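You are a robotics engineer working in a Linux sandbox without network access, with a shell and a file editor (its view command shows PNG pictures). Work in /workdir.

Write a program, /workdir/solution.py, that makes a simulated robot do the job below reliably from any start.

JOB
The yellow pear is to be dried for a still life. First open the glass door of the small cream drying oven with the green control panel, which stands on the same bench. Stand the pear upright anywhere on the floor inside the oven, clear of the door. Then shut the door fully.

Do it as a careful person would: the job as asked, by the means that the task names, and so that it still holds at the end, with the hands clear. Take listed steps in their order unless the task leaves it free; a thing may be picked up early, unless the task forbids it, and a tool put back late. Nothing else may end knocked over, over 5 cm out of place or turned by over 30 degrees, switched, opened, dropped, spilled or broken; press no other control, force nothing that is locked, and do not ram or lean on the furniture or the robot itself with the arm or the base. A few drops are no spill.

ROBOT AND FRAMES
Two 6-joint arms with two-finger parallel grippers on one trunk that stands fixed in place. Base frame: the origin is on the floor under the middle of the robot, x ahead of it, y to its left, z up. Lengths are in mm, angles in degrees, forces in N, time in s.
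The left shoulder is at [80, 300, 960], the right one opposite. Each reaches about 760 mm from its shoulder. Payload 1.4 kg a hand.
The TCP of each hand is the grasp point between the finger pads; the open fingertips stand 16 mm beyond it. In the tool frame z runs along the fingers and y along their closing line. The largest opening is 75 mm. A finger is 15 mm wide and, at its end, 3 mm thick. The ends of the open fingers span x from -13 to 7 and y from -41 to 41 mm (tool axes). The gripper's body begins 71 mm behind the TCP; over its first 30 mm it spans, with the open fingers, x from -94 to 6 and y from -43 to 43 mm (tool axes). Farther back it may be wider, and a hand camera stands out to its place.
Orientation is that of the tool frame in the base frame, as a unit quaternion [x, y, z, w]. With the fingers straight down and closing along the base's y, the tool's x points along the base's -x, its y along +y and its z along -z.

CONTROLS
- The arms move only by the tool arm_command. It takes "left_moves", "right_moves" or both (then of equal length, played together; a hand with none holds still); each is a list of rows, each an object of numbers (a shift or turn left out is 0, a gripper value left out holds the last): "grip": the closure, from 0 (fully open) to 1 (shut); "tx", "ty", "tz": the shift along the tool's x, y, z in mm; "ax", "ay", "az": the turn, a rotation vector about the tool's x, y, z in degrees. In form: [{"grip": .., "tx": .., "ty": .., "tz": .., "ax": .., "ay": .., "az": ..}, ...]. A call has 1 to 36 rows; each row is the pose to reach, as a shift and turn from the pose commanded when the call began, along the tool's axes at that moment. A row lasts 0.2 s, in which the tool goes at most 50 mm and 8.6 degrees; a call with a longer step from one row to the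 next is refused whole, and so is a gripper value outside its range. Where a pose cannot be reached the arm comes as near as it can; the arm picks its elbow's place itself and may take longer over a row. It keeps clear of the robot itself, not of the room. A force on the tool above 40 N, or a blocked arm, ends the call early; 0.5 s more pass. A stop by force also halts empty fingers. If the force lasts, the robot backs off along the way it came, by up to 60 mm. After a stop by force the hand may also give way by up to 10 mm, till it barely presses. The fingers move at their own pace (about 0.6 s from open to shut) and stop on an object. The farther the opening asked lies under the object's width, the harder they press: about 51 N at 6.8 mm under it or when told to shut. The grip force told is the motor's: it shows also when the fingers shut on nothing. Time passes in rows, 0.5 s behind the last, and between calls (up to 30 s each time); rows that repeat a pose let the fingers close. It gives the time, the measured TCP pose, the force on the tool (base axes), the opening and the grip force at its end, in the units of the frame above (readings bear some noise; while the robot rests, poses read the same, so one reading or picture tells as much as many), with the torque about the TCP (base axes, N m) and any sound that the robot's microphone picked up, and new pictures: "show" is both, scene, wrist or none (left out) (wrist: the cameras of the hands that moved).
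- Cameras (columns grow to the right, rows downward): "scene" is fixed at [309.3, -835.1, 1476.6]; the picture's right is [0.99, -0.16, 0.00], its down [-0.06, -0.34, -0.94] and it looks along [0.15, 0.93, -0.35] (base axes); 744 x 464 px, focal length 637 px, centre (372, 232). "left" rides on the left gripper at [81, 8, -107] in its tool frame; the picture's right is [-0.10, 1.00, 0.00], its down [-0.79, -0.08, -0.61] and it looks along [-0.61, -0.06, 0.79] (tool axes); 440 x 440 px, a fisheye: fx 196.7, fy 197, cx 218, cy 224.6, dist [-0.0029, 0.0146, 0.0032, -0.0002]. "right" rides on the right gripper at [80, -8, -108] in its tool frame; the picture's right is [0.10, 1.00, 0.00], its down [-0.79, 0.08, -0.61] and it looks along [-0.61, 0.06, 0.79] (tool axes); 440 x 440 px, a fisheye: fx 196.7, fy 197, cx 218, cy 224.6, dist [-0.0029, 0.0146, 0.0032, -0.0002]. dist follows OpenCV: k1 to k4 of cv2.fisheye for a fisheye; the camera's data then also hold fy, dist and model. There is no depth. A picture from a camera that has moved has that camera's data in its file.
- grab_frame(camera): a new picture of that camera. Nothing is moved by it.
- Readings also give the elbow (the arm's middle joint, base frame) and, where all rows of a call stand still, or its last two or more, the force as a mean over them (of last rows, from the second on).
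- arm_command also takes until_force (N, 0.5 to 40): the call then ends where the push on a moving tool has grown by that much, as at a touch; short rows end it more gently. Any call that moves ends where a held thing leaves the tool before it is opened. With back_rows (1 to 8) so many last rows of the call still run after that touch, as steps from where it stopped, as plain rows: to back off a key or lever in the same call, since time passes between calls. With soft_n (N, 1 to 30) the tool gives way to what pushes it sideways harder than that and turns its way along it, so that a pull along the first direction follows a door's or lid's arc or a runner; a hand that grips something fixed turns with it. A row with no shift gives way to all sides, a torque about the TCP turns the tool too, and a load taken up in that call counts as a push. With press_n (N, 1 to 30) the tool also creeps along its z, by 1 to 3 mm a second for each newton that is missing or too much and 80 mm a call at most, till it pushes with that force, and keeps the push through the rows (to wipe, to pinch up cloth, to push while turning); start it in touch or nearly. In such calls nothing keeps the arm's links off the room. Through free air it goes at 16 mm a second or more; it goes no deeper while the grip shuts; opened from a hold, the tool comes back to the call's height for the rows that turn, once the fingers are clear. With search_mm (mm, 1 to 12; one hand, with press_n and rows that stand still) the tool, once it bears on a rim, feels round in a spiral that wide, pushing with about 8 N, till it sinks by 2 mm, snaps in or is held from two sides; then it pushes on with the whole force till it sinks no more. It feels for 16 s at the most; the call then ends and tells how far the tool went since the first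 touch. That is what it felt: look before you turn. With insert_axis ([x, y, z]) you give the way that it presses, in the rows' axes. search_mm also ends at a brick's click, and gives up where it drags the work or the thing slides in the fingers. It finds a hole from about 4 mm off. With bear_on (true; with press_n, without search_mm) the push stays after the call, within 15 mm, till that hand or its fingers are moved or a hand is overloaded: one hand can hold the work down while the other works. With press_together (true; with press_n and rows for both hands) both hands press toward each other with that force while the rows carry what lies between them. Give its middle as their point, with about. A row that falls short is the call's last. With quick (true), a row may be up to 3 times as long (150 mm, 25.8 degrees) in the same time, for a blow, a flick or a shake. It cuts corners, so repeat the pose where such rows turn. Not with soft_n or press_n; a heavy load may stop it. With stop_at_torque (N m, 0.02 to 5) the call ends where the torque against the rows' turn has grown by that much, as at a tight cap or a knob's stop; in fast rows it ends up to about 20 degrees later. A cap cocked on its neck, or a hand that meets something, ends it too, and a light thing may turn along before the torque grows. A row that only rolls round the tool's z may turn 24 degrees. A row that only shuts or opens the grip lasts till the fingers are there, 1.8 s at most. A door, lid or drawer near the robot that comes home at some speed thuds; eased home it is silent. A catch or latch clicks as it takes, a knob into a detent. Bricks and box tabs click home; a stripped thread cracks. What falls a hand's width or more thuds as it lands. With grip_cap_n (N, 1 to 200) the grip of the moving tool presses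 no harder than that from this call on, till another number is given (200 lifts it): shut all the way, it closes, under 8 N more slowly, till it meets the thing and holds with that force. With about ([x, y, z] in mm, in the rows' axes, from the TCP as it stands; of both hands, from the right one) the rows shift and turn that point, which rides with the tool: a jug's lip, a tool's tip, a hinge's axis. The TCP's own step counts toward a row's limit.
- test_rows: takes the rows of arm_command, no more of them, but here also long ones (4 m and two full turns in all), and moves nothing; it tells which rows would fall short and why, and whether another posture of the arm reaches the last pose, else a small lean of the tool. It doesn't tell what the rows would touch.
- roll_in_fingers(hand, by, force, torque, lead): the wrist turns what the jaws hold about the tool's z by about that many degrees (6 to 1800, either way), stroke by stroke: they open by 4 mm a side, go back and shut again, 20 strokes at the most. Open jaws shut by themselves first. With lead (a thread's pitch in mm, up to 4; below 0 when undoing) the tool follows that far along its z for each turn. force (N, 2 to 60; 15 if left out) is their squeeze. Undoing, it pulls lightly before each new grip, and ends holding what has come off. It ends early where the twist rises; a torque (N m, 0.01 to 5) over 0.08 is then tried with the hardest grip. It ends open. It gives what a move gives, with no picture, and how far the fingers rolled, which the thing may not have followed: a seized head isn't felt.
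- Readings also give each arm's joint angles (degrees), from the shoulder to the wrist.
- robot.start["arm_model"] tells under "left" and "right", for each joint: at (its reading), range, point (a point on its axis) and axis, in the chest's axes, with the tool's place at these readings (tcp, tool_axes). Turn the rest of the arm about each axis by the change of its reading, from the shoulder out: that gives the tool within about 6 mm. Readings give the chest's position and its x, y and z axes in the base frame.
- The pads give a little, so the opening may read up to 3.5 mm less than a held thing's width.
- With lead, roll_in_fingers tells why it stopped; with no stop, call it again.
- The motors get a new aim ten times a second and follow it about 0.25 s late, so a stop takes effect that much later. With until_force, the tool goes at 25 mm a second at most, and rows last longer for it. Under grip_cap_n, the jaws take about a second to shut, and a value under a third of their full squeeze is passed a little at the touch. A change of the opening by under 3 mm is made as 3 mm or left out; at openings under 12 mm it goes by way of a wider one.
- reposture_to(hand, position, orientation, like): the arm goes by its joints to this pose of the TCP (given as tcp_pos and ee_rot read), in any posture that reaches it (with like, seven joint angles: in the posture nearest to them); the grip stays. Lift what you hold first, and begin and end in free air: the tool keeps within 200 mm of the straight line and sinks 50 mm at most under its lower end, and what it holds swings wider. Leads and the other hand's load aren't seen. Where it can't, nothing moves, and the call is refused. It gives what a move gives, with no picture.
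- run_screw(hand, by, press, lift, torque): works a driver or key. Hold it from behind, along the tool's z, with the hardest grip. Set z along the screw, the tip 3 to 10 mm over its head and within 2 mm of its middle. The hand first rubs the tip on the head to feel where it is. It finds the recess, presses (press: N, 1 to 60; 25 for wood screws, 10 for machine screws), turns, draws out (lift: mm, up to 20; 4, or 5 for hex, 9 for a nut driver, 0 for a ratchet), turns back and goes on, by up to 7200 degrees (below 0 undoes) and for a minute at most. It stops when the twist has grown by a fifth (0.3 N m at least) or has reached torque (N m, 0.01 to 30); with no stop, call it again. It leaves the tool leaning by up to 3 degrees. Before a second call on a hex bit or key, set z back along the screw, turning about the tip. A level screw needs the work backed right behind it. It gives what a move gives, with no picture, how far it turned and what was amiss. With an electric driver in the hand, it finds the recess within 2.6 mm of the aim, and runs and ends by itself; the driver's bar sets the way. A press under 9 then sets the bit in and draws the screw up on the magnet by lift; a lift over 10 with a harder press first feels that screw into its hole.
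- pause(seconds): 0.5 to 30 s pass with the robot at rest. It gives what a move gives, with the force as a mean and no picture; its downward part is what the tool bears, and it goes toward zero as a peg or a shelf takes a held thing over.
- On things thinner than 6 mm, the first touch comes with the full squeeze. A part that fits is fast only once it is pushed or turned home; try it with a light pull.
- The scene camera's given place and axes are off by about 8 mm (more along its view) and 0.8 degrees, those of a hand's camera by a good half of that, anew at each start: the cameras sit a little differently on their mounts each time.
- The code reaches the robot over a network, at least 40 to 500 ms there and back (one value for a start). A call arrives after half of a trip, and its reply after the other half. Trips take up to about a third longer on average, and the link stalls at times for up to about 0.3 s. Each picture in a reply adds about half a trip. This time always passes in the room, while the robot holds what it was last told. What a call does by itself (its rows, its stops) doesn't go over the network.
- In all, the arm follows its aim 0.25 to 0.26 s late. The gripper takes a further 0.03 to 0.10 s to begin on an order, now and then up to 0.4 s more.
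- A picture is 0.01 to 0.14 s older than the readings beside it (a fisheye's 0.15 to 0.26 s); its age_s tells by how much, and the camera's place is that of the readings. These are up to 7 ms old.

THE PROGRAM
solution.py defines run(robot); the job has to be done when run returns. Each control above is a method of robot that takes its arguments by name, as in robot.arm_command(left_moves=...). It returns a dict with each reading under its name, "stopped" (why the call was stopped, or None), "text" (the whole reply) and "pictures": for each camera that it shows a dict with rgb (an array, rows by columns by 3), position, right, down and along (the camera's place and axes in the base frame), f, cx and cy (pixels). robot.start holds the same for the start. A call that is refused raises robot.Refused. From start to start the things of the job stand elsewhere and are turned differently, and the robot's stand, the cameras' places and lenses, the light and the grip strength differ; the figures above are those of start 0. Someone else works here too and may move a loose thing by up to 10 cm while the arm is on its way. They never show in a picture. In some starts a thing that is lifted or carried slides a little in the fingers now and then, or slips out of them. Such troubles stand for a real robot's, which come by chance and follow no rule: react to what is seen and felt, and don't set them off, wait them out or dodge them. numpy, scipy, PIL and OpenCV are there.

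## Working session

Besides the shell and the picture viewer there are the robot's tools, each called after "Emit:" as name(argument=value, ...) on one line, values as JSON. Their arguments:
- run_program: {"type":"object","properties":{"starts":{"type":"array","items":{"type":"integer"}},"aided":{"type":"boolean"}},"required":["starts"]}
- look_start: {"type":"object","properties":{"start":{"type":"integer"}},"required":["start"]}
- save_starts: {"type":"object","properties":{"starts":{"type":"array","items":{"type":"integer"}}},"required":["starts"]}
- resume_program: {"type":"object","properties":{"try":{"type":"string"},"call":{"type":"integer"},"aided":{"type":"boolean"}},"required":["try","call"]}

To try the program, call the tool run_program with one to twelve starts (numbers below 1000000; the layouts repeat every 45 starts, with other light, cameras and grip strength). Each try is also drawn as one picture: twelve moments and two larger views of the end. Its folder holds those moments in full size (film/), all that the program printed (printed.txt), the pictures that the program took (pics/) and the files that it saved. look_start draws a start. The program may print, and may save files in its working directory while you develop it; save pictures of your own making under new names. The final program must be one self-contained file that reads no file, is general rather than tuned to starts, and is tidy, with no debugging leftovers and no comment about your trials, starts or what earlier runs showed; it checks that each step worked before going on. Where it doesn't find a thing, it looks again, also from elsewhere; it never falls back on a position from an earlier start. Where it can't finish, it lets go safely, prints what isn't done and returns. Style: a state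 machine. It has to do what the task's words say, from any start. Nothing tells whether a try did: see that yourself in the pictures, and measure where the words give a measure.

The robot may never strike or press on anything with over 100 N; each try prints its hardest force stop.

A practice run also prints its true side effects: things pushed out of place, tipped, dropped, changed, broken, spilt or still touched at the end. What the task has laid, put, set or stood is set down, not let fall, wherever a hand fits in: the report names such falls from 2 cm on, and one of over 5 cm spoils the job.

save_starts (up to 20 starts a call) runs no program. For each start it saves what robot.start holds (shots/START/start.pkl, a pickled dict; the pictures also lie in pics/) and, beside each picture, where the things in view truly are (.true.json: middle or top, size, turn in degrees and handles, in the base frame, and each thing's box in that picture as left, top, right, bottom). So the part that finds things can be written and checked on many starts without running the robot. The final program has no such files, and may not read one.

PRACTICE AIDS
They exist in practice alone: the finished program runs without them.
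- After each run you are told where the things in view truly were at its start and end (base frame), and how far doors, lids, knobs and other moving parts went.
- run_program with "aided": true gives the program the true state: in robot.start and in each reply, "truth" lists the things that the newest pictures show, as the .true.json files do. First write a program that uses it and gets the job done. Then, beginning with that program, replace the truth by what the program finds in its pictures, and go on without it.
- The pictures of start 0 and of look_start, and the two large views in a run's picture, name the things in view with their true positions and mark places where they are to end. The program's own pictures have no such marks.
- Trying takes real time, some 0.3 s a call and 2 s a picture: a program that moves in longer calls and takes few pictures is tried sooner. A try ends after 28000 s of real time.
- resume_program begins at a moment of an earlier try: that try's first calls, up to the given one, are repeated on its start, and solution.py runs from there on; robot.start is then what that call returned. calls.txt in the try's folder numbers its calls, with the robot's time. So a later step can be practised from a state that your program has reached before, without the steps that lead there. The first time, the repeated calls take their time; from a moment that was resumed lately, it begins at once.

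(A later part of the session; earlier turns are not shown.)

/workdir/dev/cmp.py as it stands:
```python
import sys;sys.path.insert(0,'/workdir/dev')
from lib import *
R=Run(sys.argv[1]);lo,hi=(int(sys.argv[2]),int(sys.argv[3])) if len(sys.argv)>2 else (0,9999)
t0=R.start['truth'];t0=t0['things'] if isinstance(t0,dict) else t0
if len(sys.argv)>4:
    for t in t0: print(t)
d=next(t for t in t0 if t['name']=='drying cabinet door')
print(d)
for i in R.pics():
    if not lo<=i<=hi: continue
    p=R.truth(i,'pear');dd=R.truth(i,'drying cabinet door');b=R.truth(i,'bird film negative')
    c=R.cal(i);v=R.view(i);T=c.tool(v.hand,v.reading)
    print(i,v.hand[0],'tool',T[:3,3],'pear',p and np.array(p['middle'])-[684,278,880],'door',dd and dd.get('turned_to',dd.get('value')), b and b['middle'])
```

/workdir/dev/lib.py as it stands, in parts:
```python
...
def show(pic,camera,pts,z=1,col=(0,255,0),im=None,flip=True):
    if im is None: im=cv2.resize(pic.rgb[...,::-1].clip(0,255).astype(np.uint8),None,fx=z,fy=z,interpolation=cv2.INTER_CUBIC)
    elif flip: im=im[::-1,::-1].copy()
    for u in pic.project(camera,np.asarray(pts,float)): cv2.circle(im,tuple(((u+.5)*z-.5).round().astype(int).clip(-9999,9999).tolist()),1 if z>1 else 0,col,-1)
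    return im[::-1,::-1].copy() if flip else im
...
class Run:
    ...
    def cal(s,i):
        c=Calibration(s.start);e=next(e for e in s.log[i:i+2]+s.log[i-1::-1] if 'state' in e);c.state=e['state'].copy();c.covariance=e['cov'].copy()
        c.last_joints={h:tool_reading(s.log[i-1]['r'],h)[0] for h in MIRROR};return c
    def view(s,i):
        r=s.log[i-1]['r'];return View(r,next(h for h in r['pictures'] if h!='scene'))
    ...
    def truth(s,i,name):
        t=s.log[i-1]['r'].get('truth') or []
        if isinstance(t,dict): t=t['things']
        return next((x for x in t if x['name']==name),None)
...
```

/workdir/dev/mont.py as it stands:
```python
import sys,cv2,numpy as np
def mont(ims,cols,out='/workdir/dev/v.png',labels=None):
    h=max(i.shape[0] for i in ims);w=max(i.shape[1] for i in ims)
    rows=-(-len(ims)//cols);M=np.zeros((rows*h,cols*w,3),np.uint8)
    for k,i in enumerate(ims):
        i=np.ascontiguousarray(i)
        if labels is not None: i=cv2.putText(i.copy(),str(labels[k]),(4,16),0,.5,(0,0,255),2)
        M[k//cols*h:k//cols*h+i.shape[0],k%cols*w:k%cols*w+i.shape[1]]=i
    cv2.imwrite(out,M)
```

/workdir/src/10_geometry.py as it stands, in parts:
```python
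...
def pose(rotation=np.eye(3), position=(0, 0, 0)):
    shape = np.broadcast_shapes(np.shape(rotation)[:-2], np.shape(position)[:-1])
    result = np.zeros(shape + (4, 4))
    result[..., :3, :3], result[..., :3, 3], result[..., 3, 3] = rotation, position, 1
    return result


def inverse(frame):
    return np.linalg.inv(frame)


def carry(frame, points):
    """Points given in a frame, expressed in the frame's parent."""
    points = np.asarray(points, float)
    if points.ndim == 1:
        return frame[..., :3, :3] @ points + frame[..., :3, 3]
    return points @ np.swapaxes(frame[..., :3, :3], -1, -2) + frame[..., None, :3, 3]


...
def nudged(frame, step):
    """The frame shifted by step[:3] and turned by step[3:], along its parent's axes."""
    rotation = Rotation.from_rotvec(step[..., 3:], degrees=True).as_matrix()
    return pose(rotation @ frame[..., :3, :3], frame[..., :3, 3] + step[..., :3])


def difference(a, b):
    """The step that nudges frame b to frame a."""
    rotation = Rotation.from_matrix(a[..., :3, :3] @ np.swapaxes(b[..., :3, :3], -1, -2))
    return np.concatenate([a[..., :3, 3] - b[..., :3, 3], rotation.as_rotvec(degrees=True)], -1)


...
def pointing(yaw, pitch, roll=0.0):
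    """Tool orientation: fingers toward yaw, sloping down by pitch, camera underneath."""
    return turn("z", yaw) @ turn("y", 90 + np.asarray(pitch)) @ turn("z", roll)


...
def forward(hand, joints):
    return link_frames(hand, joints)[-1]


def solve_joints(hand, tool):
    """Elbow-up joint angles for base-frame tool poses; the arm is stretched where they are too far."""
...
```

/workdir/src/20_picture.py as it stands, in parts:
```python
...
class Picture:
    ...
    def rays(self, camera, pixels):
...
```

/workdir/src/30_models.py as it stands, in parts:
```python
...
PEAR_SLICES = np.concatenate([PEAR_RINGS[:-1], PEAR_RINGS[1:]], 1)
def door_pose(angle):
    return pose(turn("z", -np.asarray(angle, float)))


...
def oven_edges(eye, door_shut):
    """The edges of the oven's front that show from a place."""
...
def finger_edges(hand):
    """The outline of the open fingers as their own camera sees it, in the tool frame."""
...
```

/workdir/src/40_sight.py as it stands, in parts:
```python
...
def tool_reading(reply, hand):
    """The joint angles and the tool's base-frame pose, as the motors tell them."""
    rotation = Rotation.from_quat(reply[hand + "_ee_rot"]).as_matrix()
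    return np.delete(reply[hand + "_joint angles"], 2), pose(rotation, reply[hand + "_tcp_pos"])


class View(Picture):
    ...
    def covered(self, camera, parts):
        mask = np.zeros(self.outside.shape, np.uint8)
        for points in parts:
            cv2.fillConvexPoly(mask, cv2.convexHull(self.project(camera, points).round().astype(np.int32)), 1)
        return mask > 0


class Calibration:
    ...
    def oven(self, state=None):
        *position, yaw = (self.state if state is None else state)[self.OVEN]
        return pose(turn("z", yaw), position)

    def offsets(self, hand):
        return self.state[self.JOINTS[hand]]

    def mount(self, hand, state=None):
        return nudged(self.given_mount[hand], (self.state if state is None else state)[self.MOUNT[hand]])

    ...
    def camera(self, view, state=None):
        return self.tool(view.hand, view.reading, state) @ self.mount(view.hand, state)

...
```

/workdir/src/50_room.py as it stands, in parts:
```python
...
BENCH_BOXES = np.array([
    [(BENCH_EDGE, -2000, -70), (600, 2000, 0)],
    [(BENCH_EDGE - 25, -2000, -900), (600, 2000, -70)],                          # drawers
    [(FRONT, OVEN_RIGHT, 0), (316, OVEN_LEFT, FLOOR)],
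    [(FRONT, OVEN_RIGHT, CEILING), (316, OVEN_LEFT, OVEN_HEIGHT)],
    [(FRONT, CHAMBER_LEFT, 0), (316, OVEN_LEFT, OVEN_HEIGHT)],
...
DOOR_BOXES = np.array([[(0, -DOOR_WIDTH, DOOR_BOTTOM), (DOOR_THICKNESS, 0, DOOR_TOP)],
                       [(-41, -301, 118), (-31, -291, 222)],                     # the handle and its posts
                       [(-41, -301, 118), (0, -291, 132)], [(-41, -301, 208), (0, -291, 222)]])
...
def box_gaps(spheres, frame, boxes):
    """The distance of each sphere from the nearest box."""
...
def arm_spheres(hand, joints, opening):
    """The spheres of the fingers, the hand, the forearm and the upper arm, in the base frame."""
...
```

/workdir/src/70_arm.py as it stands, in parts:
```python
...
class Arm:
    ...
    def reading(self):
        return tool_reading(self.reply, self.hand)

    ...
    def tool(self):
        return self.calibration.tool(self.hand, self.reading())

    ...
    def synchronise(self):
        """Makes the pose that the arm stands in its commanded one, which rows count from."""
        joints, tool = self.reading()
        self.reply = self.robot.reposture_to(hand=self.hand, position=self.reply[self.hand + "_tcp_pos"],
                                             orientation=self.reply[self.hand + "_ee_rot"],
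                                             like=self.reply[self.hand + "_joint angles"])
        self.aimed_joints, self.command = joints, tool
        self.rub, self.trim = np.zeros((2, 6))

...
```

```bash
cd /workdir && sed -i "s/'middle'/'centre'/g; s/dd.get('turned_to',dd.get('value'))/dd['now']/; /^print(d)/d" dev/cmp.py && python dev/cmp.py 010_start0 0 82; python - <<'E'
import sys;sys.path.insert(0,'/workdir/dev')
from lib import *
R=Run('010_start0');print(R.truth(13,'pear'))
for i in range(56,86): e=R.log[i-1];print(i,e['name'],e['stack'][-3:],e['r']['left_ft_force'],e['r']['left_gripper_width'],e['r']['left_joint angles'],(e['r']['stopped'] or '')[:30])
E
```

```text
5 l tool [ 288.5  298.1 1121.6] pear [-138. -228.   48.] door 0.0 [456.0, 285.0, 880.0]
6 r tool [-408.2 -571.4  246.2] pear [-138. -228.   48.] door 0.0 [456.0, 285.0, 880.0]
9 l tool [-439.3  -88.1  259.1] pear [-138. -228.   48.] door 0.0 [456.0, 285.0, 880.0]
10 r tool [-441.9 -457.5  239.3] pear [-138. -228.   48.] door 0.0 [456.0, 285.0, 880.0]
13 l tool [-230.5 -165.4  106.4] pear [-138. -228.   48.] door 0.0 [456.0, 285.0, 880.0]
15 l tool [-182.4 -195.3   67.9] pear [-138. -228.   48.] door 0.0 [456.0, 285.0, 880.0]
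20 l tool [-144.6 -221.5   71.1] pear [-138. -228.   89.] door 0.0 [456.0, 285.0, 880.0]
22 l tool [-226.  -319.4   66.9] pear [-218. -324.   85.] door 0.0 [456.0, 285.0, 880.0]
31 l tool [-447.3  -79.3  246.4] pear [-219. -324.   49.] door 0.0 [456.0, 285.0, 880.0]
32 r tool [-442.8 -456.5  237.8] pear [-219. -324.   49.] door 0.0 [456.0, 285.0, 880.0]
35 l tool [ -87.9 -294.   173.8] pear [-219. -324.   49.] door 0.0 [456.0, 285.0, 880.0]
38 r tool [-442.5 -456.5  237.5] pear [-219. -324.   49.] door -0.0 [456.0, 285.0, 880.0]
45 l tool [-446.9  -77.6  239.6] pear [-219. -324.   49.] door 92.5 [456.0, 285.0, 880.0]
46 r tool [-443.1 -456.5  236.9] pear [-219. -324.   49.] door 92.5 [456.0, 285.0, 880.0]
49 l tool [-343.3 -254.3   71.7] pear [-219. -324.   49.] door 92.5 [456.0, 285.0, 880.0]
51 l tool [-273.2 -286.8   47.3] pear [-219. -324.   49.] door 92.5 [456.0, 285.0, 880.0]
56 l tool [-226.2 -321.    71.5] pear [-219. -325.   91.] door 92.5 [456.0, 285.0, 880.0]
58 l tool [ -51.6 -104.   104.3] pear [ -42. -107.  124.] door 92.5 [456.0, 285.0, 880.0]
60 l tool [ 54.8 -94.   89.7] pear [ 63. -98. 111.] door 98.3 [456.0, 285.0, 880.0]
69 l tool [-446.2  -75.6  248.9] pear [  65. -154.   99.] door 98.3 [456.0, 285.0, 880.0]
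70 r tool [-443.1 -456.1  237.4] pear [  65. -154.   99.] door 98.3 [456.0, 285.0, 880.0]
73 l tool [ -70.5 -118.4  111.2] pear [  65. -154.   99.] door 98.3 [456.0, 285.0, 880.0]
75 l tool [   2.3 -135.3   97.1] pear [  65. -154.   99.] door 98.3 [456.0, 285.0, 880.0]
81 l tool [  55.9 -149.3  102.8] pear [  60. -151.  143.] door 98.3 [456.0, 285.0, 880.0]
{'name': 'pear', 'centre': [546.0, 50.0, 928.0], 'size': [66.0, 66.0, 97.0], 'yaw': 142.0, 'tilt': 0, 'foot_top_z': [880.0, 977.0]}
56 arm_command ['observe', 'look', 'send'] [-1.2, -0.4, -4.4] 60.2 [39.6, 21.9, 0.0, 114.8, -24.5, 91.4, -0.5] 
57 arm_command ['go', 'follow', 'send'] [-5.8, 1.4, -2.3] 60.2 [16.9, 33.6, 0.0, 87.0, -5.2, 110.0, 7.9] 
58 arm_command ['observe', 'look', 'send'] [-4.7, 1.9, -2.1] 60.2 [16.9, 33.6, 0.0, 86.9, -5.2, 110.0, 7.9] 
59 arm_command ['go', 'follow', 'send'] [2.3, -2.3, -0.7] 60.2 [13.3, 65.4, 0.0, 32.2, 17.8, 107.6, 4.6] 
60 arm_command ['observe', 'look', 'send'] [13.2, -3.1, 0.5] 60.2 [13.3, 66.1, 0.0, 31.6, 17.7, 107.6, 4.6] 
61 arm_command ['go', 'follow', 'send'] [-3.5, 1.7, -1.7] 60.2 [13.8, 65.8, 0.0, 32.4, 13.5, 89.4, -1.0] 
62 arm_command ['go', 'follow', 'send'] [5.9, -0.2, -0.1] 60.2 [13.9, 66.3, 0.0, 33.0, 12.6, 89.4, -0.9] 
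63 arm_command ['go', 'follow', 'send'] [-7.1, 1.5, -2.1] 60.2 [13.9, 64.6, 0.0, 38.4, 8.2, 89.4, -0.9] 
64 arm_command ['go', 'follow', 'send'] [-10.8, 2.1, -0.4] 60.2 [13.8, 65.3, 0.0, 38.2, 7.6, 89.2, -0.9] 
65 arm_command ['let_go', 'follow', 'send'] [2.1, -0.5, 0.5] 60.2 [13.9, 64.9, 0.0, 39.2, 6.8, 89.3, -1.0] 
66 arm_command ['let_go', 'set_fingers', 'send'] [-3.2, 2.0, 1.0] 75.0 [13.9, 65.3, 0.0, 38.5, 7.2, 89.1, -0.9] 
67 arm_command ['go', 'follow', 'send'] [8.5, -2.5, -1.0] 75.0 [13.6, 46.3, 0.0, 72.1, -5.9, 88.7, -1.1] 
68 arm_command ['go', 'follow', 'send'] [-0.3, -2.4, -3.9] 75.0 [26.2, -46.7, 0.0, 118.6, 51.3, 89.7, -2.2] 
69 arm_command ['observe', 'look', 'send'] [-0.3, -0.6, -1.8] 75.0 [26.3, -46.7, 0.0, 118.6, 51.3, 89.8, -2.2] 
70 arm_command ['observe', 'look', 'send'] [0.7, -0.2, -2.2] 75.0 [26.3, -46.7, 0.0, 118.5, 51.3, 89.8, -2.2] 
71 arm_command ['take_pear', 'set_fingers', 'send'] [-0.5, -0.5, -1.9] 75.0 [26.3, -46.7, 0.0, 118.5, 51.3, 89.8, -2.2] 
72 arm_command ['go', 'follow', 'send'] [-5.1, 0.9, -0.9] 75.0 [13.6, 27.5, 0.0, 96.6, -11.8, 88.6, -2.7] 
73 arm_command ['observe', 'look', 'send'] [-7.8, 1.5, 0.3] 75.0 [13.6, 27.7, 0.0, 96.4, -11.8, 88.5, -2.7] 
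74 arm_command ['go', 'follow', 'send'] [-12.6, 2.1, -0.7] 75.0 [13.5, 44.9, 0.0, 72.6, -6.6, 88.5, -2.7] 
75 arm_command ['observe', 'look', 'send'] [-6.5, 1.0, 0.1] 75.0 [13.5, 44.9, 0.0, 72.6, -6.6, 88.6, -2.7] 
76 arm_command ['go', 'follow', 'send'] [-9.0, 2.9, -0.9] 75.0 [13.8, 51.1, 0.0, 62.9, -3.3, 88.9, -2.7] 
77 arm_command ['go', 'follow', 'send'] [-6.6, 0.7, -0.8] 75.0 [13.5, 51.2, 0.0, 62.9, -3.3, 88.8, -2.7] 
78 arm_command ['go', 'follow', 'send'] [-8.5, 3.3, -0.2] 75.0 [13.7, 64.0, 0.0, 40.7, 5.8, 88.9, -2.7] 
79 arm_command ['take_pear', 'set_fingers', 'send'] [-7.6, 1.9, -0.2] 59.5 [13.7, 64.5, 0.0, 39.7, 6.6, 89.0, -2.6] 
80 arm_command ['go', 'follow', 'send'] [10.9, -1.6, -3.1] 59.5 [13.7, 70.7, 0.0, 21.0, 22.3, 89.0, -2.4] 
81 arm_command ['observe', 'look', 'send'] [9.5, -1.6, -2.3] 59.5 [13.7, 70.5, 0.0, 20.8, 21.8, 89.0, -2.4] 
82 arm_command ['go', 'follow', 'send'] [-5.4, 1.7, -4.5] 59.2 [12.3, 28.9, 0.0, 92.6, -14.5, 90.0, -2.7] stopped in row 11 (left hand):
83 arm_command ['lower_pear', 'follow', 'send'] [-3.7, 1.9, 8.8] 59.2 [12.5, 36.6, 0.0, 99.1, -33.4, 90.2, -2.5] 
84 arm_command ['let_go', 'follow', 'send'] [-3.3, 1.9, -2.3] 59.2 [12.6, 36.6, 0.0, 97.7, -30.7, 90.2, -2.3] 
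85 arm_command ['let_go', 'set_fingers', 'send'] [-0.6, 0.9, -0.5] 75.0 [12.6, 36.6, 0.0, 97.3, -31.6, 90.2, -2.3] 
```

```bash
cd /workdir && cat > dev/gaps.py <<'E'
import sys;sys.path.insert(0,'/workdir/dev')
from lib import *
R=Run(sys.argv[1]);hand=sys.argv[2];door=float(sys.argv[3])
def cmdpath(i):
    e=R.log[i-1];prev=R.log[i-2]['r'];rows=e['kw'][hand+'_moves']
    T0=tool_reading(prev,hand)[1]
    return T0@nudged(np.eye(4),np.array([[r[k] for k in ('tx','ty','tz','ax','ay','az')] for r in rows]))
for i in map(int,sys.argv[4:]):
    c=R.cal(i);P=cmdpath(i);J=solve_joints(hand,P)+c.offsets(hand)
    print(i,'offsets',c.offsets(hand),'oven',c.state[:4])
    for j in J:
        out=[]
        parts=arm_spheres(hand,j,R.log[i-1]['r'][hand+'_gripper_width'])
        for nm,s in zip('FHAU',parts):
            g=box_gaps(s,c.oven()@door_pose(door),DOOR_BOXES);b=box_gaps(s,c.oven(),BENCH_BOXES)
            out.append(f'{nm}:d{g.min():.0f}({g.argmin()}) b{b.min():.0f}({b.argmin()})')
        print(j,(inverse(c.oven())@forward(hand,j))[:3,3],*out)
E
python dev/gaps.py 010_start0 left 92.5 59; python dev/gaps.py 010_start0 left 98.3 82
```

```text
59 offsets [ 0.9  0.4 -1.3 -2.4 -0.   1.8] oven [709.  264.1 877.8  -1. ]
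[ 17.6  35.2  83.9  -7.1 109.6   9.2] [ -45.8 -104.1  104. ] F:d43(9) b65(10) H:d45(2) b44(16) A:d36(5) b196(7) U:d151(4) b275(2)
[ 17.1  37.7  80.1  -6.  108.9   8.5] [ -34.1 -103.7  103.6] F:d43(8) b57(10) H:d44(2) b44(16) A:d33(4) b195(7) U:d144(4) b270(2)
[ 16.5  41.5  73.9  -4.  108.5   8. ] [ -16.6 -102.   103. ] F:d40(8) b48(10) H:d42(2) b43(16) A:d28(4) b193(7) U:d133(4) b261(3)
[ 15.9  45.7  67.   -1.6 108.    7.4] [   0.8 -100.3  102.5] F:d38(8) b44(0) H:d41(2) b41(16) A:d26(4) b191(7) U:d121(4) b248(3)
[ 15.3  50.3  59.1   1.4 107.6   6.9] [ 18.2 -98.6 102. ] F:d36(8) b43(0) H:d39(2) b40(16) A:d22(3) b178(7) U:d110(4) b234(4)
[ 14.7  55.7  49.6   5.3 107.2   6.4] [ 35.5 -96.9 101.5] F:d34(7) b36(9) H:d37(2) b39(16) A:d18(3) b162(7) U:d97(4) b213(4)
[ 14.4  60.   41.6   8.8 107.    6. ] [ 46.9 -95.7 101.1] F:d32(7) b34(8) H:d35(2) b39(16) A:d17(3) b152(7) U:d89(4) b197(4)
[ 14.2  62.7  36.6  11.  106.9   5.9] [ 52.6 -95.1 100.9] F:d32(7) b33(8) H:d35(2) b38(16) A:d17(3) b147(7) U:d84(4) b187(4)
82 offsets [ 1.   0.8 -1.9 -2.3 -0.   1.8] oven [708.8 264.1 877.7  -1. ]
[14.5 68.7 24.  16.7 88.2 -1.1] [  55.2 -148.8  105.1] F:d71(7) b46(10) H:d64(8) b41(18) A:d49(2) b140(7) U:d89(4) b164(4)
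[13.5 65.  31.  12.6 85.7 -2.2] [  53.9 -141.9  109.3] F:d63(7) b50(10) H:d55(8) b43(18) A:d43(3) b141(7) U:d91(4) b177(4)
[12.  61.6 39.3  8.3 81.6 -3.7] [  48.8 -132.9  101.4] F:d52(7) b42(10) H:d42(17) b38(16) A:d34(3) b145(7) U:d92(4) b190(4)
[10.9 58.6 46.1  5.  78.7 -4.7] [  41.7 -126.    95. ] F:d43(7) b36(10) H:d31(18) b32(16) A:d28(3) b148(7) U:d95(4) b201(4)
[11.6 53.1 56.   0.7 80.9 -3.8] [  26.4 -125.5   95.5] F:d43(7) b36(10) H:d37(18) b33(16) A:d31(3) b164(7) U:d107(4) b222(4)
[12.  48.4 64.2 -2.6 82.7 -3.1] [  11.1 -122.3   96. ] F:d43(7) b37(10) H:d40(8) b35(16) A:d35(4) b180(7) U:d118(4) b239(3)
[12.4 44.2 71.3 -5.3 84.6 -2.5] [  -4.2 -119.1   96.6] F:d43(7) b38(0) H:d41(8) b36(16) A:d36(4) b185(7) U:d128(4) b251(3)
[12.8 40.3 77.5 -7.5 86.5 -1.8] [ -19.6 -115.8   97.2] F:d44(7) b42(0) H:d42(8) b37(16) A:d38(4) b186(7) U:d139(4) b263(3)
[13.3 36.7 83.2 -9.3 88.5 -1.1] [ -35.1 -112.6   97.7] F:d44(7) b50(0) H:d43(8) b38(16) A:d42(4) b188(7) U:d149(4) b271(2)
[ 13.6  34.4  86.7 -10.3  89.8  -0.7] [ -45.5 -110.4   98.1] F:d44(7) b58(0) H:d44(8) b39(16) A:d43(5) b189(7) U:d156(4) b275(2)
[ 13.8  33.3  88.4 -10.7  90.4  -0.4] [ -50.6 -109.3   98.3] F:d44(7) b62(0) H:d44(8) b40(16) A:d44(5) b190(7) U:d159(4) b278(2)
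```

```bash
cd /workdir && ls runs/010_start0/film runs/010_start0 | head -40; sed -n '55,62p;80,84p' runs/010_start0/calls.txt | cut -c1-200
```

```text
runs/010_start0:
calls.txt
film
film.png
log.pkl
notes.txt
pics
printed.txt
solution.py

runs/010_start0/film:
00_0s.png
01_27s.png
02_56s.png
03_82s.png
04_107s.png
05_140s.png
06_187s.png
07_238s.png
08_297s.png
09_369s.png
10_482s.png
11_581s.png
55 117.2 s arm_command
56 118.3 s arm_command
57 123.4 s arm_command
58 124.5 s arm_command
59 127.1 s arm_command
60 128.2 s arm_command
61 132.9 s arm_command
62 134.4 s arm_command
80 171.3 s arm_command
81 172.4 s arm_command
82 176.3 s arm_command
83 182.7 s arm_command
84 185.2 s arm_command
```

```bash
cd /workdir && python - <<'E'
import sys;sys.path.insert(0,'/workdir/dev')
from lib import *
R=Run('010_start0')
for i in (5,6,9,10,13,15,20,22,31,35,45,49,51,56,58,60,75,81,102,104):
    v=R.view(i);c=R.cal(i);p=R.truth(i,'pear');T=v.reading[1];Tc=c.oven()@c.tool(v.hand,v.reading)
    b=np.array(p['centre'])-[0,0,18.5]
    print(i,v.hand[0],'read',T[:3,3],'est',Tc[:3,3],'fk',forward(v.hand,v.reading[0])[:3,3]-T[:3,3],'belly',b,p['tilt'],'oven',c.state[:4],'off',c.offsets('left'),'mnt',c.state[10:16])
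E
```

```text
5 l read [ 288.5  298.1 1121.6] est [ 288.5  298.1 1121.6] fk [-0.1  0.2  0.3] belly [546.   50.  909.5] 0 oven [0. 0. 0. 0.] off [0. 0. 0. 0. 0. 0.] mnt [-5.7  2.2 -3.  -0.2  0.2 -0. ]
6 r read [ 289.3 -299.8 1121. ] est [ 291.9 -300.6 1125.4] fk [ 0.   0.  -0.2] belly [546.   50.  909.5] 0 oven [713.6 260.9 879.2  -1.4] off [0. 0. 0. 0. 0. 0.] mnt [-5.7  2.2 -3.  -0.2  0.2 -0. ]
9 l read [ 265.1  191.8 1118. ] est [ 271.9  183.9 1135. ] fk [-0.1  0.1  0.2] belly [546.   50.  909.5] 0 oven [713.4 260.1 875.9  -1.5] off [ 0.  -0.3 -0.4 -3.9 -0.9  1.6] mnt [-5.6  2.1 -2.9 -0.2  0.1 -0.1]
10 r read [ 256.  -184.6 1112.2] est [ 257.9 -185.7 1116.1] fk [ 0.1 -0.   0.1] belly [546.   50.  909.5] 0 oven [712.9 258.7 876.8  -1.7] off [ 0.1 -0.4 -0.4 -3.8 -1.   1.5] mnt [-5.6  2.1 -3.  -0.2  0.1 -0.1]
13 l read [465.6 113.7 974. ] est [477.7 102.3 986.8] fk [-0.2 -0.2 -0.5] belly [546.   50.  909.5] 0 oven [711.2 263.4 880.4  -1.1] off [ 0.6  0.4 -1.  -3.6 -0.1  1.8] mnt [-5.7  2.3 -3.1 -0.1  0.2 -0. ]
15 l read [512.5  85.7 935.5] est [524.   73.4 948.3] fk [ 0.2  0.2 -0.1] belly [546.   50.  909.5] 0 oven [709.5 265.7 880.4  -0.9] off [ 0.6  0.5 -1.3 -3.1  0.1  2. ] mnt [-5.8  2.2 -3.1 -0.1  0.2 -0.1]
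20 l read [550.1  56.3 939.6] est [561.1  45.3 950.9] fk [ 0.2 -0.1  0.5] belly [546.   50.  950.5] 1 oven [710.3 263.8 879.8  -1.2] off [ 0.4  0.5 -1.2 -3.  -0.2  1.7] mnt [-5.9  2.3 -3.  -0.1  0.3 -0. ]
22 l read [470.6 -35.6 936. ] est [478.  -51.  946.1] fk [ 0.  -0.1  0.2] belly [466.  -46.  946.5] 4 oven [710.1 264.  879.2  -1.1] off [ 0.6  0.6 -1.3 -3.  -0.1  1.7] mnt [-5.8  2.2 -3.  -0.1  0.2 -0.1]
31 l read [ 255.2  201.5 1104.4] est [ 262.4  192.9 1125.2] fk [-0.   0.  -0.4] belly [465.  -46.  910.5] 0 oven [711.3 263.  878.8  -1.2] off [ 0.6  0.2 -1.6 -3.3 -0.2  1.8] mnt [-5.9  2.3 -3.2 -0.1  0.3 -0. ]
35 l read [ 612.3  -13.2 1036.3] est [ 616.3  -28.5 1052.8] fk [-0.1 -0.3 -0.5] belly [465.  -46.  910.5] 0 oven [710.  263.7 878.9  -1.1] off [ 0.7  1.1 -2.1 -3.2 -0.3  1.9] mnt [-5.2  1.6 -3.2 -0.2  0.1 -0.1]
45 l read [ 253.   203.7 1097.2] est [ 261.3  194.7 1118.8] fk [ 0.1 -0.1 -0.2] belly [465.  -46.  910.5] 0 oven [709.5 264.  879.2  -1.1] off [ 0.6  0.8 -2.3 -2.8 -0.1  2. ] mnt [-5.   1.5 -3.2 -0.2  0.  -0.1]
49 l read [355.2  30.4 934.2] est [361.5  16.2 950.5] fk [ 0.2 -0.3 -0.3] belly [465.  -46.  910.5] 0 oven [709.4 264.1 878.8  -1.1] off [ 0.6  0.8 -1.8 -2.4 -0.   1.9] mnt [-5.   1.3 -3.5 -0.3  0.  -0.2]
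51 l read [426.8  -3.5 911.3] est [431.1 -17.8 925.4] fk [0.1 0.1 0.3] belly [465.  -46.  910.5] 0 oven [709.6 263.8 878.1  -1.1] off [ 0.8  0.6 -1.4 -2.6 -0.   1.9] mnt [-5.   1.2 -3.4 -0.3  0.  -0.2]
56 l read [475.5 -38.5 936. ] est [477.5 -53.  949.2] fk [0.3 0.3 0.3] belly [465.  -47.  952.5] 0 oven [709.7 263.7 877.7  -1.1] off [ 0.9  0.5 -1.2 -2.5  0.   1.9] mnt [-5.   1.1 -3.4 -0.3  0.  -0.2]
58 l read [647.8 175.2 968.3] est [655.5 161.  982.1] fk [ 0.3 -0.4  0.2] belly [642.  171.  985.5] 2 oven [709.  264.1 877.8  -1. ] off [ 0.9  0.4 -1.3 -2.4 -0.   1.8] mnt [-4.9  0.9 -3.4 -0.3 -0.  -0.2]
60 l read [756.3 183.9 954.2] est [762.1 169.1 967.5] fk [-0.  -0.3 -0.4] belly [747.  180.  972.5] 2 oven [709.  264.1 877.8  -1. ] off [ 0.9  0.4 -1.3 -2.4 -0.   1.8] mnt [-4.9  0.9 -3.4 -0.3 -0.  -0.2]
75 l read [701.6 143.5 960.6] est [708.9 128.7 974.8] fk [-0.1  0.4 -0.3] belly [749.  124.  960.5] 0 oven [708.8 264.1 877.7  -1. ] off [ 1.   0.8 -1.9 -2.3 -0.   1.8] mnt [-4.8  1.  -3.5 -0.3 -0.  -0.2]
81 l read [758.1 128.9 967.5] est [762.2 113.9 980.5] fk [ 0.1 -0.2  0.3] belly [ 744.   127.  1004.5] 1 oven [708.8 264.1 877.7  -1. ] off [ 1.   0.8 -1.9 -2.3 -0.   1.8] mnt [-4.8  1.  -3.5 -0.3 -0.  -0.2]
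102 l read [665.5 165.7 941.8] est [678.5 152.  950.2] fk [0.  0.1 0.1] belly [660.  163.  948.5] 0 oven [708.4 264.  877.6  -0.9] off [ 0.8  1.5 -2.5 -2.4 -0.   1.8] mnt [-5.   1.  -3.7 -0.3 -0.  -0.2]
104 l read [480.4 -35.8 945.1] est [488.1 -53.3 953.8] fk [ 0.3  0.3 -0.1] belly [473.  -45.  951.5] 2 oven [708.  264.1 877.5  -0.9] off [ 0.8  1.4 -2.2 -2.4  0.   1.9] mnt [-4.9  0.9 -3.7 -0.4 -0.  -0.2]
```

```bash
cd /workdir && python - <<'E'
import sys;sys.path.insert(0,'/workdir/dev')
from lib import *
for n in ('005_start19','005_start23','005_start32','007_start19','007_start23','007_start32','008_start32','010_start0'):
    R=Run(n);t0=R.start.get('truth')
    t0=t0['things'] if isinstance(t0,dict) else t0
    piv=next(t for t in t0 if t['name']=='drying cabinet door')['pivot'] if t0 else None
    e=[e for e in R.log if 'state' in e][-1];s=e['state'];print(n,piv,s[:4],'L',s[4:10],s[10:16],'R',s[16:22],s[22:28], np.sqrt(np.diag(e['cov']))[:4])
E
```

```text
Traceback (most recent call last):
  File "<stdin>", line 4, in <module>
  File "/workdir/dev/lib.py", line 14, in __init__
    s.dir=sorted(glob.glob(f'/workdir/runs/*{name}'))[-1];d=pickle.load(open(s.dir+'/log.pkl','rb'));s.start,s.log=d['start'],d['log']
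                                                                                                                   ~^^^^^^^^^
TypeError: list indices must be integers or slices, not str
```

```bash
cd /workdir && cat > dev/ov.py <<'E'
import sys;sys.path.insert(0,'/workdir/dev')
from lib import *
R=Run(sys.argv[1]);ims=[]
t0=R.start['truth'];t0=t0['things'] if isinstance(t0,dict) else t0
piv=np.array(next(t for t in t0 if t['name']=='drying cabinet door')['pivot'])
for i in map(int,sys.argv[3:]):
    v=R.view(i);c=R.cal(i+1);cam=c.camera(v);dd=R.truth(i,'drying cabinet door');door=dd['now'] if dd else 95
    im=show(v,cam,oven_edges(cam[:3,3],door<1).points,2)
    im=show(v,c.mount(v.hand),finger_edges(v.hand).points,2,(255,255,0),im)
    p=R.truth(i,'pear')
    if p:
        P=pose(position=np.array(p['centre'])-piv-[0,0,18.5]);sh=v.covered(cam,carry(P,PEAR_SLICES))
        ct=max(cv2.findContours(sh.view(np.uint8),cv2.RETR_EXTERNAL,cv2.CHAIN_APPROX_NONE)[0],key=len)[::4,0]
        im=show(v,cam,cam[:3,3]+100*v.rays(cam,ct),2,(0,0,255),im)
    ims.append(im)
mont(ims,int(sys.argv[2]),labels=sys.argv[3:])
E
python dev/ov.py 010_start0 2 15 58
```

```text
(no output)
```

View /workdir/dev/v.png

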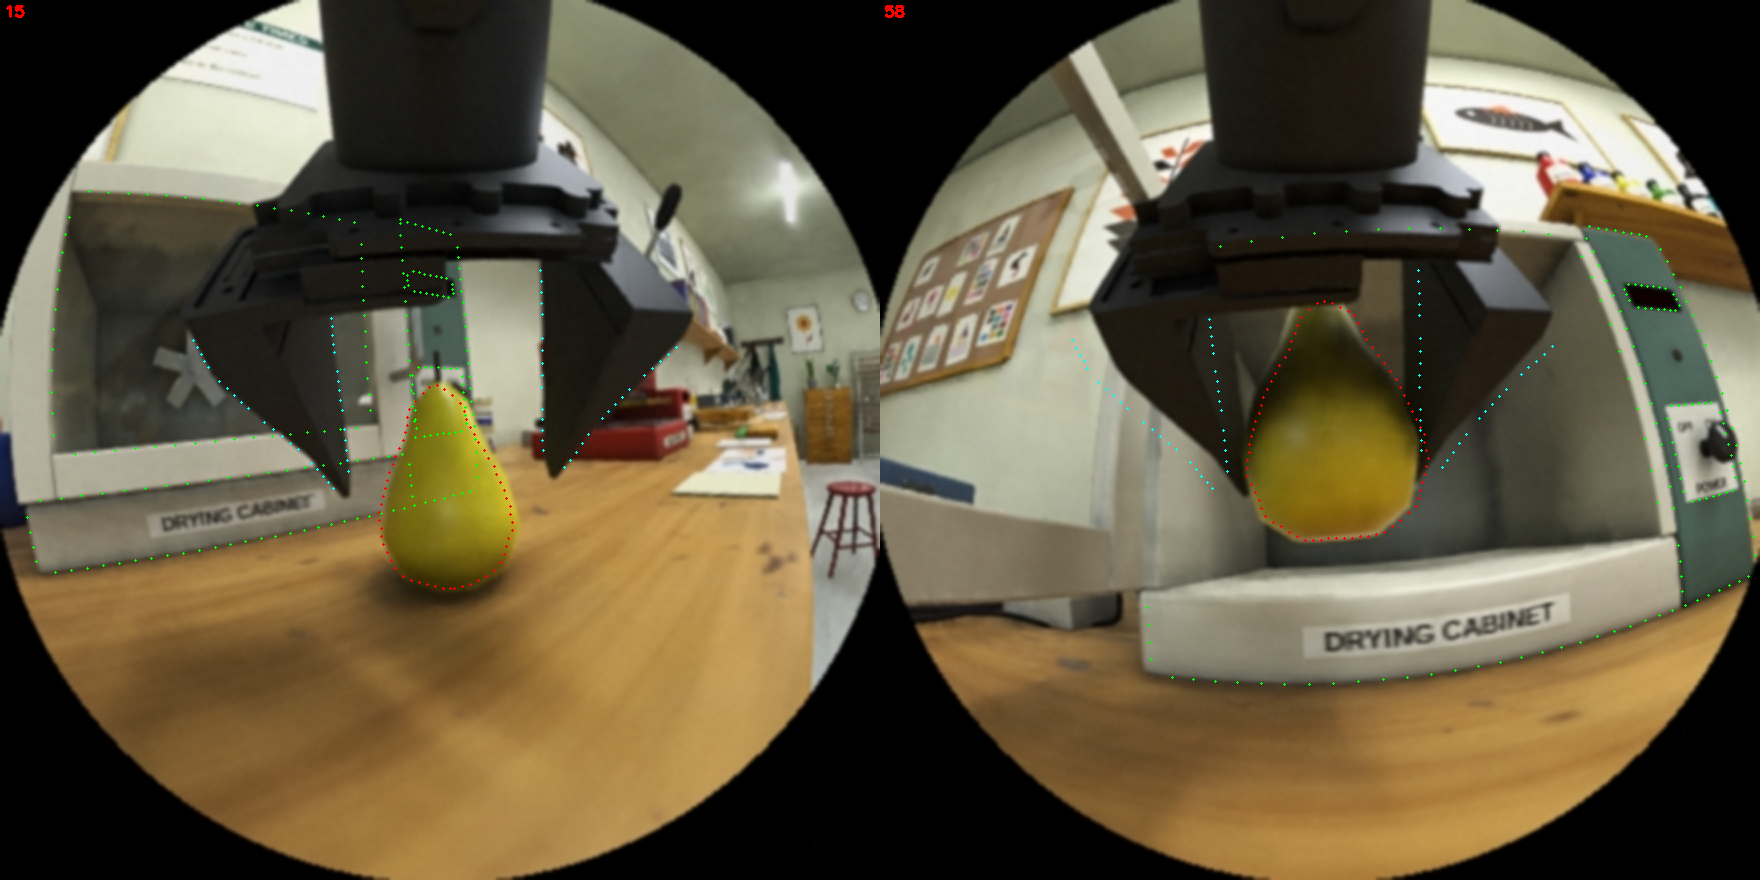

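```bash
cd /workdir && python - <<'E'
import sys;sys.path.insert(0,'/workdir/dev')
from lib import *
for n in ('006_start19','007_start19','007_start23','007_start32','008_start32','010_start0'):
  try:
    R=Run(n);t0=R.start.get('truth')
    t0=t0['things'] if isinstance(t0,dict) else t0
    piv=next(t for t in t0 if t['name']=='drying cabinet door')['pivot'] if t0 else None
    e=[e for e in R.log if 'state' in e][-1];s=e['state'];print(n,piv,s[:4],'L',s[4:10],s[10:13],'R',s[16:22],s[22:25], np.sqrt(np.diag(e['cov']))[:4])
  except Exception as x: print(n,x)
E
```

```text
006_start19 [684.0, 278.0, 880.0] [675.  286.3 878.1   1.3] L [-1.   1.  -0.5  3.9 -0.4  2. ] [-2.  -1.6  1.2] R [ 0.2 -1.1 -0.9  0.6 -0.5 -1. ] [-3.4 -0.9 -0.4] [1.9 4.5 2.7 0.4]
007_start19 [684.0, 278.0, 880.0] [674.3 287.1 878.4   1.5] L [-0.8  1.2 -0.6  4.2 -0.3  2.1] [-2.  -1.3  1.4] R [ 0.2 -1.1 -0.9  0.5 -0.3 -1. ] [-3.3 -0.9 -0.4] [1.9 4.5 2.6 0.4]
007_start23 [684.0, 278.0, 880.0] [701.4 267.2 877.4  -0.7] L [ 0.6  0.9 -1.1 -1.4 -0.9 -1.4] [ 3.8  1.6 -3. ] R [ 0.1 -0.   0.1 -0.7  0.8 -1.8] [-1.4 -0.4  4. ] [1.8 3.9 2.8 0.4]
007_start32 [684.0, 278.0, 880.0] [685.1 277.2 877.7   0.5] L [ 0.4  1.1 -0.9  1.3  0.6 -3.1] [ 7.2 -0.2 -3. ] R [ 0.2 -0.2 -0.1  1.5  1.  -2.4] [ 4.7 -0.2 -8.8] [2.  4.  2.8 0.4]
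008_start32 list indices must be integers or slices, not str
010_start0 [684.0, 278.0, 880.0] [707.3 262.3 876.8  -0.8] L [ 1.1  0.1 -1.4 -3.2 -0.   1.9] [-5.3 -0.1 -4.7] R [-0.8 -1.5  1.1 -0.8 -0.6 -1.4] [-4.9 -1.   6.6] [1.  3.3 1.4 0.3]
```

```bash
cd /workdir && python - <<'E'
import sys;sys.path.insert(0,'/workdir/dev')
from lib import *
R=Run('010_start0')
cmd=None
for i,e in enumerate(R.log,1):
    r=e['r'];T=tool_reading(r,'left')[1]
    if e['name']=='reposture_to' and e['kw']['hand']=='left':
        cmd=pose(Rotation.from_quat(e['kw']['orientation']).as_matrix(),e['kw']['position'])
    elif 'left_moves' in e['kw'] and cmd is not None:
        rows=e['kw']['left_moves'];P=cmd@nudged(np.eye(4),np.array([[q[k] for k in ('tx','ty','tz','ax','ay','az')] for q in rows]));cmd=P[-1]
        c=R.cal(i)
        if 77<=i<=88 or r['stopped'] or 56<=i<=61:
            print(i,e['stack'][-3:],len(rows),'read-cmd',difference(T,cmd),'Jcmd',solve_joints('left',cmd),'Jread',tool_reading(r,'left')[0],'tool',c.tool('left',tool_reading(r,'left'))[:3,3])
            if r['stopped'] or i in(80,): print('    ',r['text'][:330].replace('\n',' | '))
        if r['stopped']: cmd=T
E
```

```text
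56 ['observe', 'look', 'send'] 2 read-cmd [ -6.9   4.6 -23.7   2.4   3.    0.1] Jcmd [ 39.5  20.8 113.9 -26.2  91.3  -0.6] Jread [ 39.6  21.9 114.8 -24.5  91.4  -0.5] tool [-226.2 -321.    71.5]
57 ['go', 'follow', 'send'] 19 read-cmd [ -8.2  -0.5 -11.9   0.6   2.2  -0.8] Jcmd [ 16.8  34.   85.4  -6.2 110.7   8.1] Jread [ 16.9  33.6  87.   -5.2 110.    7.9] tool [ -52.3 -103.2  102.8]
58 ['observe', 'look', 'send'] 2 read-cmd [ -8.1  -0.4 -11.8   0.6   2.2  -0.8] Jcmd [ 16.8  34.   85.4  -6.2 110.7   8.1] Jread [ 16.9  33.6  86.9  -5.2 110.    7.9] tool [ -51.6 -104.   104.3]
59 ['go', 'follow', 'send'] 8 read-cmd [ -7.2  -0.6 -24.4   0.9   3.9   0. ] Jcmd [ 13.1  64.5  31.8  15.1 107.5   4.4] Jread [ 13.3  65.4  32.2  17.8 107.6   4.6] tool [ 53.5 -93.9  92. ]
60 ['observe', 'look', 'send'] 2 read-cmd [ -5.8  -0.8 -26.7   0.8   3.9   0.1] Jcmd [ 13.1  64.5  31.8  15.1 107.5   4.4] Jread [ 13.3  66.1  31.6  17.7 107.6   4.6] tool [ 54.8 -94.   89.7]
61 ['go', 'follow', 'send'] 19 read-cmd [ -4.5   4.4 -11.9   0.6   2.5   0.7] Jcmd [14.  65.8 31.7 11.6 88.9 -1.2] Jread [13.8 65.8 32.4 13.5 89.4 -1. ] tool [  55.2 -150.7   99.6]
77 ['go', 'follow', 'send'] 3 read-cmd [-1.3 -2.5  5.3  0.2 -0.8 -0.3] Jcmd [13.2 52.  62.1 -2.6 88.7 -2.4] Jread [13.5 51.2 62.9 -3.3 88.8 -2.7] tool [  24.  -139.8   90.3]
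78 ['go', 'follow', 'send'] 8 read-cmd [ 0.  -0.5  8.6 -0.1 -1.  -0.3] Jcmd [13.7 65.  39.9  6.6 89.1 -2.4] Jread [13.7 64.  40.7  5.8 88.9 -2.7] tool [  57.1 -149.7   82.4]
79 ['take_pear', 'set_fingers', 'send'] 4 read-cmd [ 0.6 -0.2  8.1  0.1 -0.7 -0.2] Jcmd [13.7 65.  39.9  6.6 89.1 -2.4] Jread [13.7 64.5 39.7  6.6 89.  -2.6] tool [  57.6 -149.4   81.9]
80 ['go', 'follow', 'send'] 12 read-cmd [ -6.    0.9 -44.3   1.4   5.8  -0.1] Jcmd [13.7 67.5 22.1 18.5 89.1 -2.4] Jread [13.7 70.7 21.  22.3 89.  -2.4] tool [  54.6 -149.3   97.2]
     clock: 171.3 | left_tcp_pos: [756.6, 128.9, 962.0] | left_ee_rot: [0.122, 0.83, -0.061, 0.541] | left_ft_force: [10.9, -1.6, -3.1] | left_wrist_torque: [0.03, 0.14, -0.07] | left_gripper_width: 59.5 | left_gripper_force: 31.5 | left_joint angles: [13.7, 70.7, 0.0, 21.0, 22.3, 89.0, -2.4] | left_elbow: [321.1, 236.0, 1046.8] | right_tcp_pos: [256.
81 ['observe', 'look', 'send'] 2 read-cmd [ -4.5   0.9 -38.8   1.3   4.8  -0.1] Jcmd [13.7 67.5 22.1 18.5 89.1 -2.4] Jread [13.7 70.5 20.8 21.8 89.  -2.4] tool [  55.9 -149.3  102.8]
82 ['go', 'follow', 'send'] 11 read-cmd [-0.8  4.4 11.5 -0.1 -2.4 -0.2] Jcmd [ 12.8  30.5  90.8 -12.   90.5  -2. ] Jread [ 12.3  28.9  92.6 -14.5  90.   -2.7] tool [ -47.6 -105.7  139.5]
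     clock: 176.3 | left_tcp_pos: [651.4, 172.9, 1001.8] | left_ee_rot: [0.105, 0.797, -0.05, 0.593] | left_ft_force: [-5.4, 1.7, -4.5] | left_wrist_torque: [-0.04, -0.12, -0.04] | left_gripper_width: 59.2 | left_gripper_force: 29.5 | left_joint angles: [12.3, 28.9, 0.0, 92.6, -14.5, 90.0, -2.7] | left_elbow: [204.1, 268.0, 1191.1] | right_tcp_pos: [2
83 ['lower_pear', 'follow', 'send'] 22 read-cmd [ 7.3 -2.  35.1 -0.5 -2.   0.1] Jcmd [ 12.4  39.2 101.9 -36.8  90.   -2.6] Jread [ 12.5  36.6  99.1 -33.4  90.2  -2.5] tool [ -36.6 -109.9   82.4]
84 ['let_go', 'follow', 'send'] 9 read-cmd [-0.1  0.3 -7.5  0.3  1.9 -0.2] Jcmd [ 12.7  36.   98.7 -32.8  90.5  -2.3] Jread [ 12.6  36.6  97.7 -30.7  90.2  -2.3] tool [ -36.  -111.3   81.6]
85 ['let_go', 'set_fingers', 'send'] 4 read-cmd [ 3.2 -0.7 -0.5  0.1  0.4 -0.3] Jcmd [ 12.7  36.   98.7 -32.8  90.5  -2.3] Jread [ 12.6  36.6  97.3 -31.6  90.2  -2.3] tool [ -33.  -112.2   88.7]
86 ['go', 'follow', 'send'] 8 read-cmd [ 7.1 -1.4  5.  -0.2 -0.5 -0.2] Jcmd [ 12.8  24.1 116.5 -39.   90.6  -2.3] Jread [ 12.6  24.9 114.5 -38.3  90.2  -2.3] tool [-88.9 -99.6 100.9]
87 ['go', 'follow', 'send'] 13 read-cmd [ 4.  -1.4  0.6 -0.3 -1.4 -0.4] Jcmd [ 26.8 -47.2 118.9  51.3  90.3  -1.5] Jread [ 26.5 -47.6 119.9  49.3  89.8  -2.3] tool [-442.4  -78.   246.3]
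88 ['observe', 'look', 'send'] 2 read-cmd [ 4.  -1.4  1.  -0.3 -1.3 -0.5] Jcmd [ 26.8 -47.2 118.9  51.3  90.3  -1.5] Jread [ 26.4 -47.6 119.8  49.3  89.8  -2.3] tool [-443.4  -76.9  251.3]
136 ['go', 'follow', 'send'] 9 read-cmd [ 1.9 -0.3  8.8 -0.5 -1.5 -0.1] Jcmd [11.1 43.9 68.1  1.6 89.8 -1.9] Jread [11.1 43.4 68.3  0.5 89.6 -1.7] tool [   5.1 -103.4  122. ]
     clock: 290.9 | left_tcp_pos: [704.8, 174.0, 985.6] | left_ee_rot: [0.095, 0.824, -0.048, 0.556] | left_ft_force: [-9.1, 2.3, -3.5] | left_wrist_torque: [-0.02, -0.1, 0.0] | left_gripper_width: 75.0 | left_gripper_force: 0.1 | left_joint angles: [11.1, 43.4, 0.0, 68.3, 0.5, 89.6, -1.7] | left_elbow: [257.9, 261.0, 1152.0] | right_tcp_pos: [256.2, 
185 ['go', 'follow', 'send'] 11 read-cmd [ -9.8   2.2 -32.6   1.    4.2  -0.4] Jcmd [ 11.2  27.8  94.6 -15.6  90.1  -1.7] Jread [ 11.   28.8  97.  -14.8  89.7  -2. ] tool [-55.6 -89.9 105.3]
     clock: 389.4 | left_tcp_pos: [638.6, 187.6, 969.1] | left_ee_rot: [0.095, 0.819, -0.047, 0.564] | left_ft_force: [-5.5, 1.1, -4.0] | left_wrist_torque: [-0.04, -0.11, -0.01] | left_gripper_width: 55.1 | left_gripper_force: 28.0 | left_joint angles: [11.0, 28.8, 0.0, 97.0, -14.8, 89.7, -2.0] | left_elbow: [205.1, 272.0, 1190.9] | right_tcp_pos: [2
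```

```bash
cd /workdir && python - <<'E'
import sys;sys.path.insert(0,'/workdir/dev')
import cv2,numpy as np
from mont import mont
ims=[cv2.imread(f'runs/010_start0/film/{n}.png') for n in ('05_140s','09_369s')]
print(ims[0].shape)
h,w=ims[0].shape[:2]
ims=[cv2.resize(i[int(h*.2):int(h*.85),int(w*.15):int(w*.8)],None,fx=1.7,fy=1.7,interpolation=cv2.INTER_CUBIC) for i in ims]
cv2.imwrite('dev/v.png',np.hstack(ims))
E
```

```text
(400, 640, 3)
```

```bash
cd /workdir && python - <<'E'
import sys;sys.path.insert(0,'/workdir/dev')
from lib import *
R=Run('010_start0')
cmd=None
for i,e in enumerate(R.log,1):
    r=e['r'];T=tool_reading(r,'left')[1]
    if e['name']=='reposture_to' and e['kw']['hand']=='left':
        cmd=pose(Rotation.from_quat(e['kw']['orientation']).as_matrix(),e['kw']['position'])
    elif 'left_moves' in e['kw'] and cmd is not None:
        rows=e['kw']['left_moves'];P=cmd@nudged(np.eye(4),np.array([[q[k] for k in ('tx','ty','tz','ax','ay','az')] for q in rows]));cmd=P[-1]
        c=R.cal(i)
        if i in (82,136,185):
            print(i,e['stack'],'dt',r['clock']-R.log[i-2]['r']['clock'],r['text'].split('\n')[-3:], 'before',tool_reading(R.log[i-2]['r'],'left')[0])
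            for p in P[::2]: j=solve_joints('left',p);print('   ',j,c.tool('left',(j,p))[:3,3])
        if r['stopped']: cmd=T
E
python dev/cmp.py 010_start0 125 190 | cut -c1-90
```

```text
82 ['carry_pear', 'travel', 'go', 'follow', 'send'] dt 3.9000000000000057 ['chest axes: [[1.0, 0.0, 0.0], [0.0, 1.0, 0.0], [0.0, 0.0, 1.0]]', 'stops so far: 1', 'stopped in row 11 (left hand): the arm was blocked (hand on something outside); the commanded pose is now the measured one'] before [13.7 70.5 20.8 21.8 89.  -2.4]
    [13.5 65.5 25.9 16.3 88.3 -2.8] [  58.4 -149.3  144.5]
    [11.  58.4 41.1  7.9 81.6 -5.2] [  52.3 -133.6  139.8]
    [10.6 50.  58.   0.1 80.9 -5.2] [  30.5 -126.5  131.8]
    [11.4 41.2 73.4 -6.1 84.7 -4. ] [  -0.1 -120.1  130.2]
    [ 12.3  33.9  85.5 -10.4  88.5  -2.7] [ -30.9 -113.6  128.5]
    [ 12.8  30.5  90.8 -12.   90.5  -2. ] [ -46.4 -110.4  127.7]
136 ['let_go', 'go_straight', 'go', 'follow', 'send'] dt 3.0 ['chest axes: [[1.0, 0.0, 0.0], [0.0, 1.0, 0.0], [0.0, 0.0, 1.0]]', 'stops so far: 2', 'stopped in row 9 (left hand): the arm was blocked; the commanded pose is now the measured one'] before [11.2 70.5 22.6 21.  89.7 -1.7]
    [11.3 64.9 34.9 14.9 90.  -1.9] [  56.4 -115.1   84.1]
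    [11.3 58.9 44.5 10.2 89.9 -1.9] [  47.  -113.    96.5]
    [11.2 52.2 55.7  5.9 89.9 -1.9] [  29.7 -109.1  103. ]
    [11.2 46.5 64.3  2.8 89.8 -1.9] [  12.3 -105.2  109.6]
    [11.1 43.9 68.1  1.6 89.8 -1.9] [   3.5 -103.2  113. ]
185 ['carry_pear', 'travel', 'go', 'follow', 'send'] dt 3.8999999999999773 ['chest axes: [[1.0, 0.0, 0.0], [0.0, 1.0, 0.0], [0.0, 0.0, 1.0]]', 'stops so far: 3', 'stopped in row 11 (left hand): the arm was blocked; the commanded pose is now the measured one'] before [12.1 68.6 15.9 26.9 87.7 -2.5]
    [12.1 67.  20.3 23.6 87.9 -2.7] [  57.8 -129.8  141.4]
    [10.  57.5 39.2 12.7 81.8 -5.2] [  51.7 -118.2  147.1]
    [ 9.1 48.4 57.6  2.7 79.8 -5.4] [  31.5 -109.   142.2]
    [ 9.8 38.9 75.2 -6.2 83.8 -3.9] [   0.4 -102.2  140.8]
    [ 10.7  31.2  88.7 -12.9  88.   -2.4] [-31.1 -95.4 139.3]
    [ 11.2  27.8  94.6 -15.6  90.1  -1.7] [-46.9 -92.  138.6]
126 l tool [-225.4 -317.8   71.6] pear [-218. -320.   90.] door 98.3 [418.0, 286.0, 880.0]
128 l tool [ -43.5 -107.7  118.3] pear [ -37. -112.  137.] door 98.3 [418.0, 286.0, 880.0]
130 l tool [  60.3 -115.9   95.2] pear [  80. -121.  164.] door 98.3 [418.0, 286.0, 880.0]
139 l tool [-443.8  -76.5  252.3] pear [  60. -116.   99.] door 98.3 [418.0, 286.0, 880.0]
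140 r tool [-444.4 -455.4  236.8] pear [  60. -116.   99.] door 98.3 [418.0, 286.0, 880.0]
143 l tool [-72.5 -80.9 121.8] pear [  60. -116.   99.] door 98.3 [418.0, 286.0, 880.0]
145 l tool [  2.3 -99.5 107.2] pear [  60. -116.   99.] door 98.3 [418.0, 286.0, 880.0]
152 l tool [  57.2 -111.8  106.2] pear [  60. -114.  126.] door 99.1 [418.0, 286.0, 880.0]
154 l tool [-50.4 -90.4  98.4] pear [-46. -93. 118.] door 99.1 [418.0, 286.0, 880.0]
156 l tool [  61.3 -112.4   93.8] pear [  70. -116.  157.] door 99.1 [418.0, 286.0, 880.0]
167 l tool [-443.7  -76.3  251.7] pear [  58. -134.   99.] door 99.1 [418.0, 286.0, 880.0]
168 r tool [-444.7 -455.3  236.6] pear [  58. -134.   99.] door 99.1 [418.0, 286.0, 880.0]
171 l tool [ -68.9 -101.3  127.4] pear [  58. -134.   99.] door 99.1 [418.0, 286.0, 880.0]
173 l tool [   2.9 -117.1  110.2] pear [  58. -134.   99.] door 99.1 [418.0, 286.0, 880.0]
184 l tool [  55.1 -130.5  144.2] pear [  57. -136.  152.] door 99.0 [418.0, 286.0, 880.0]
```

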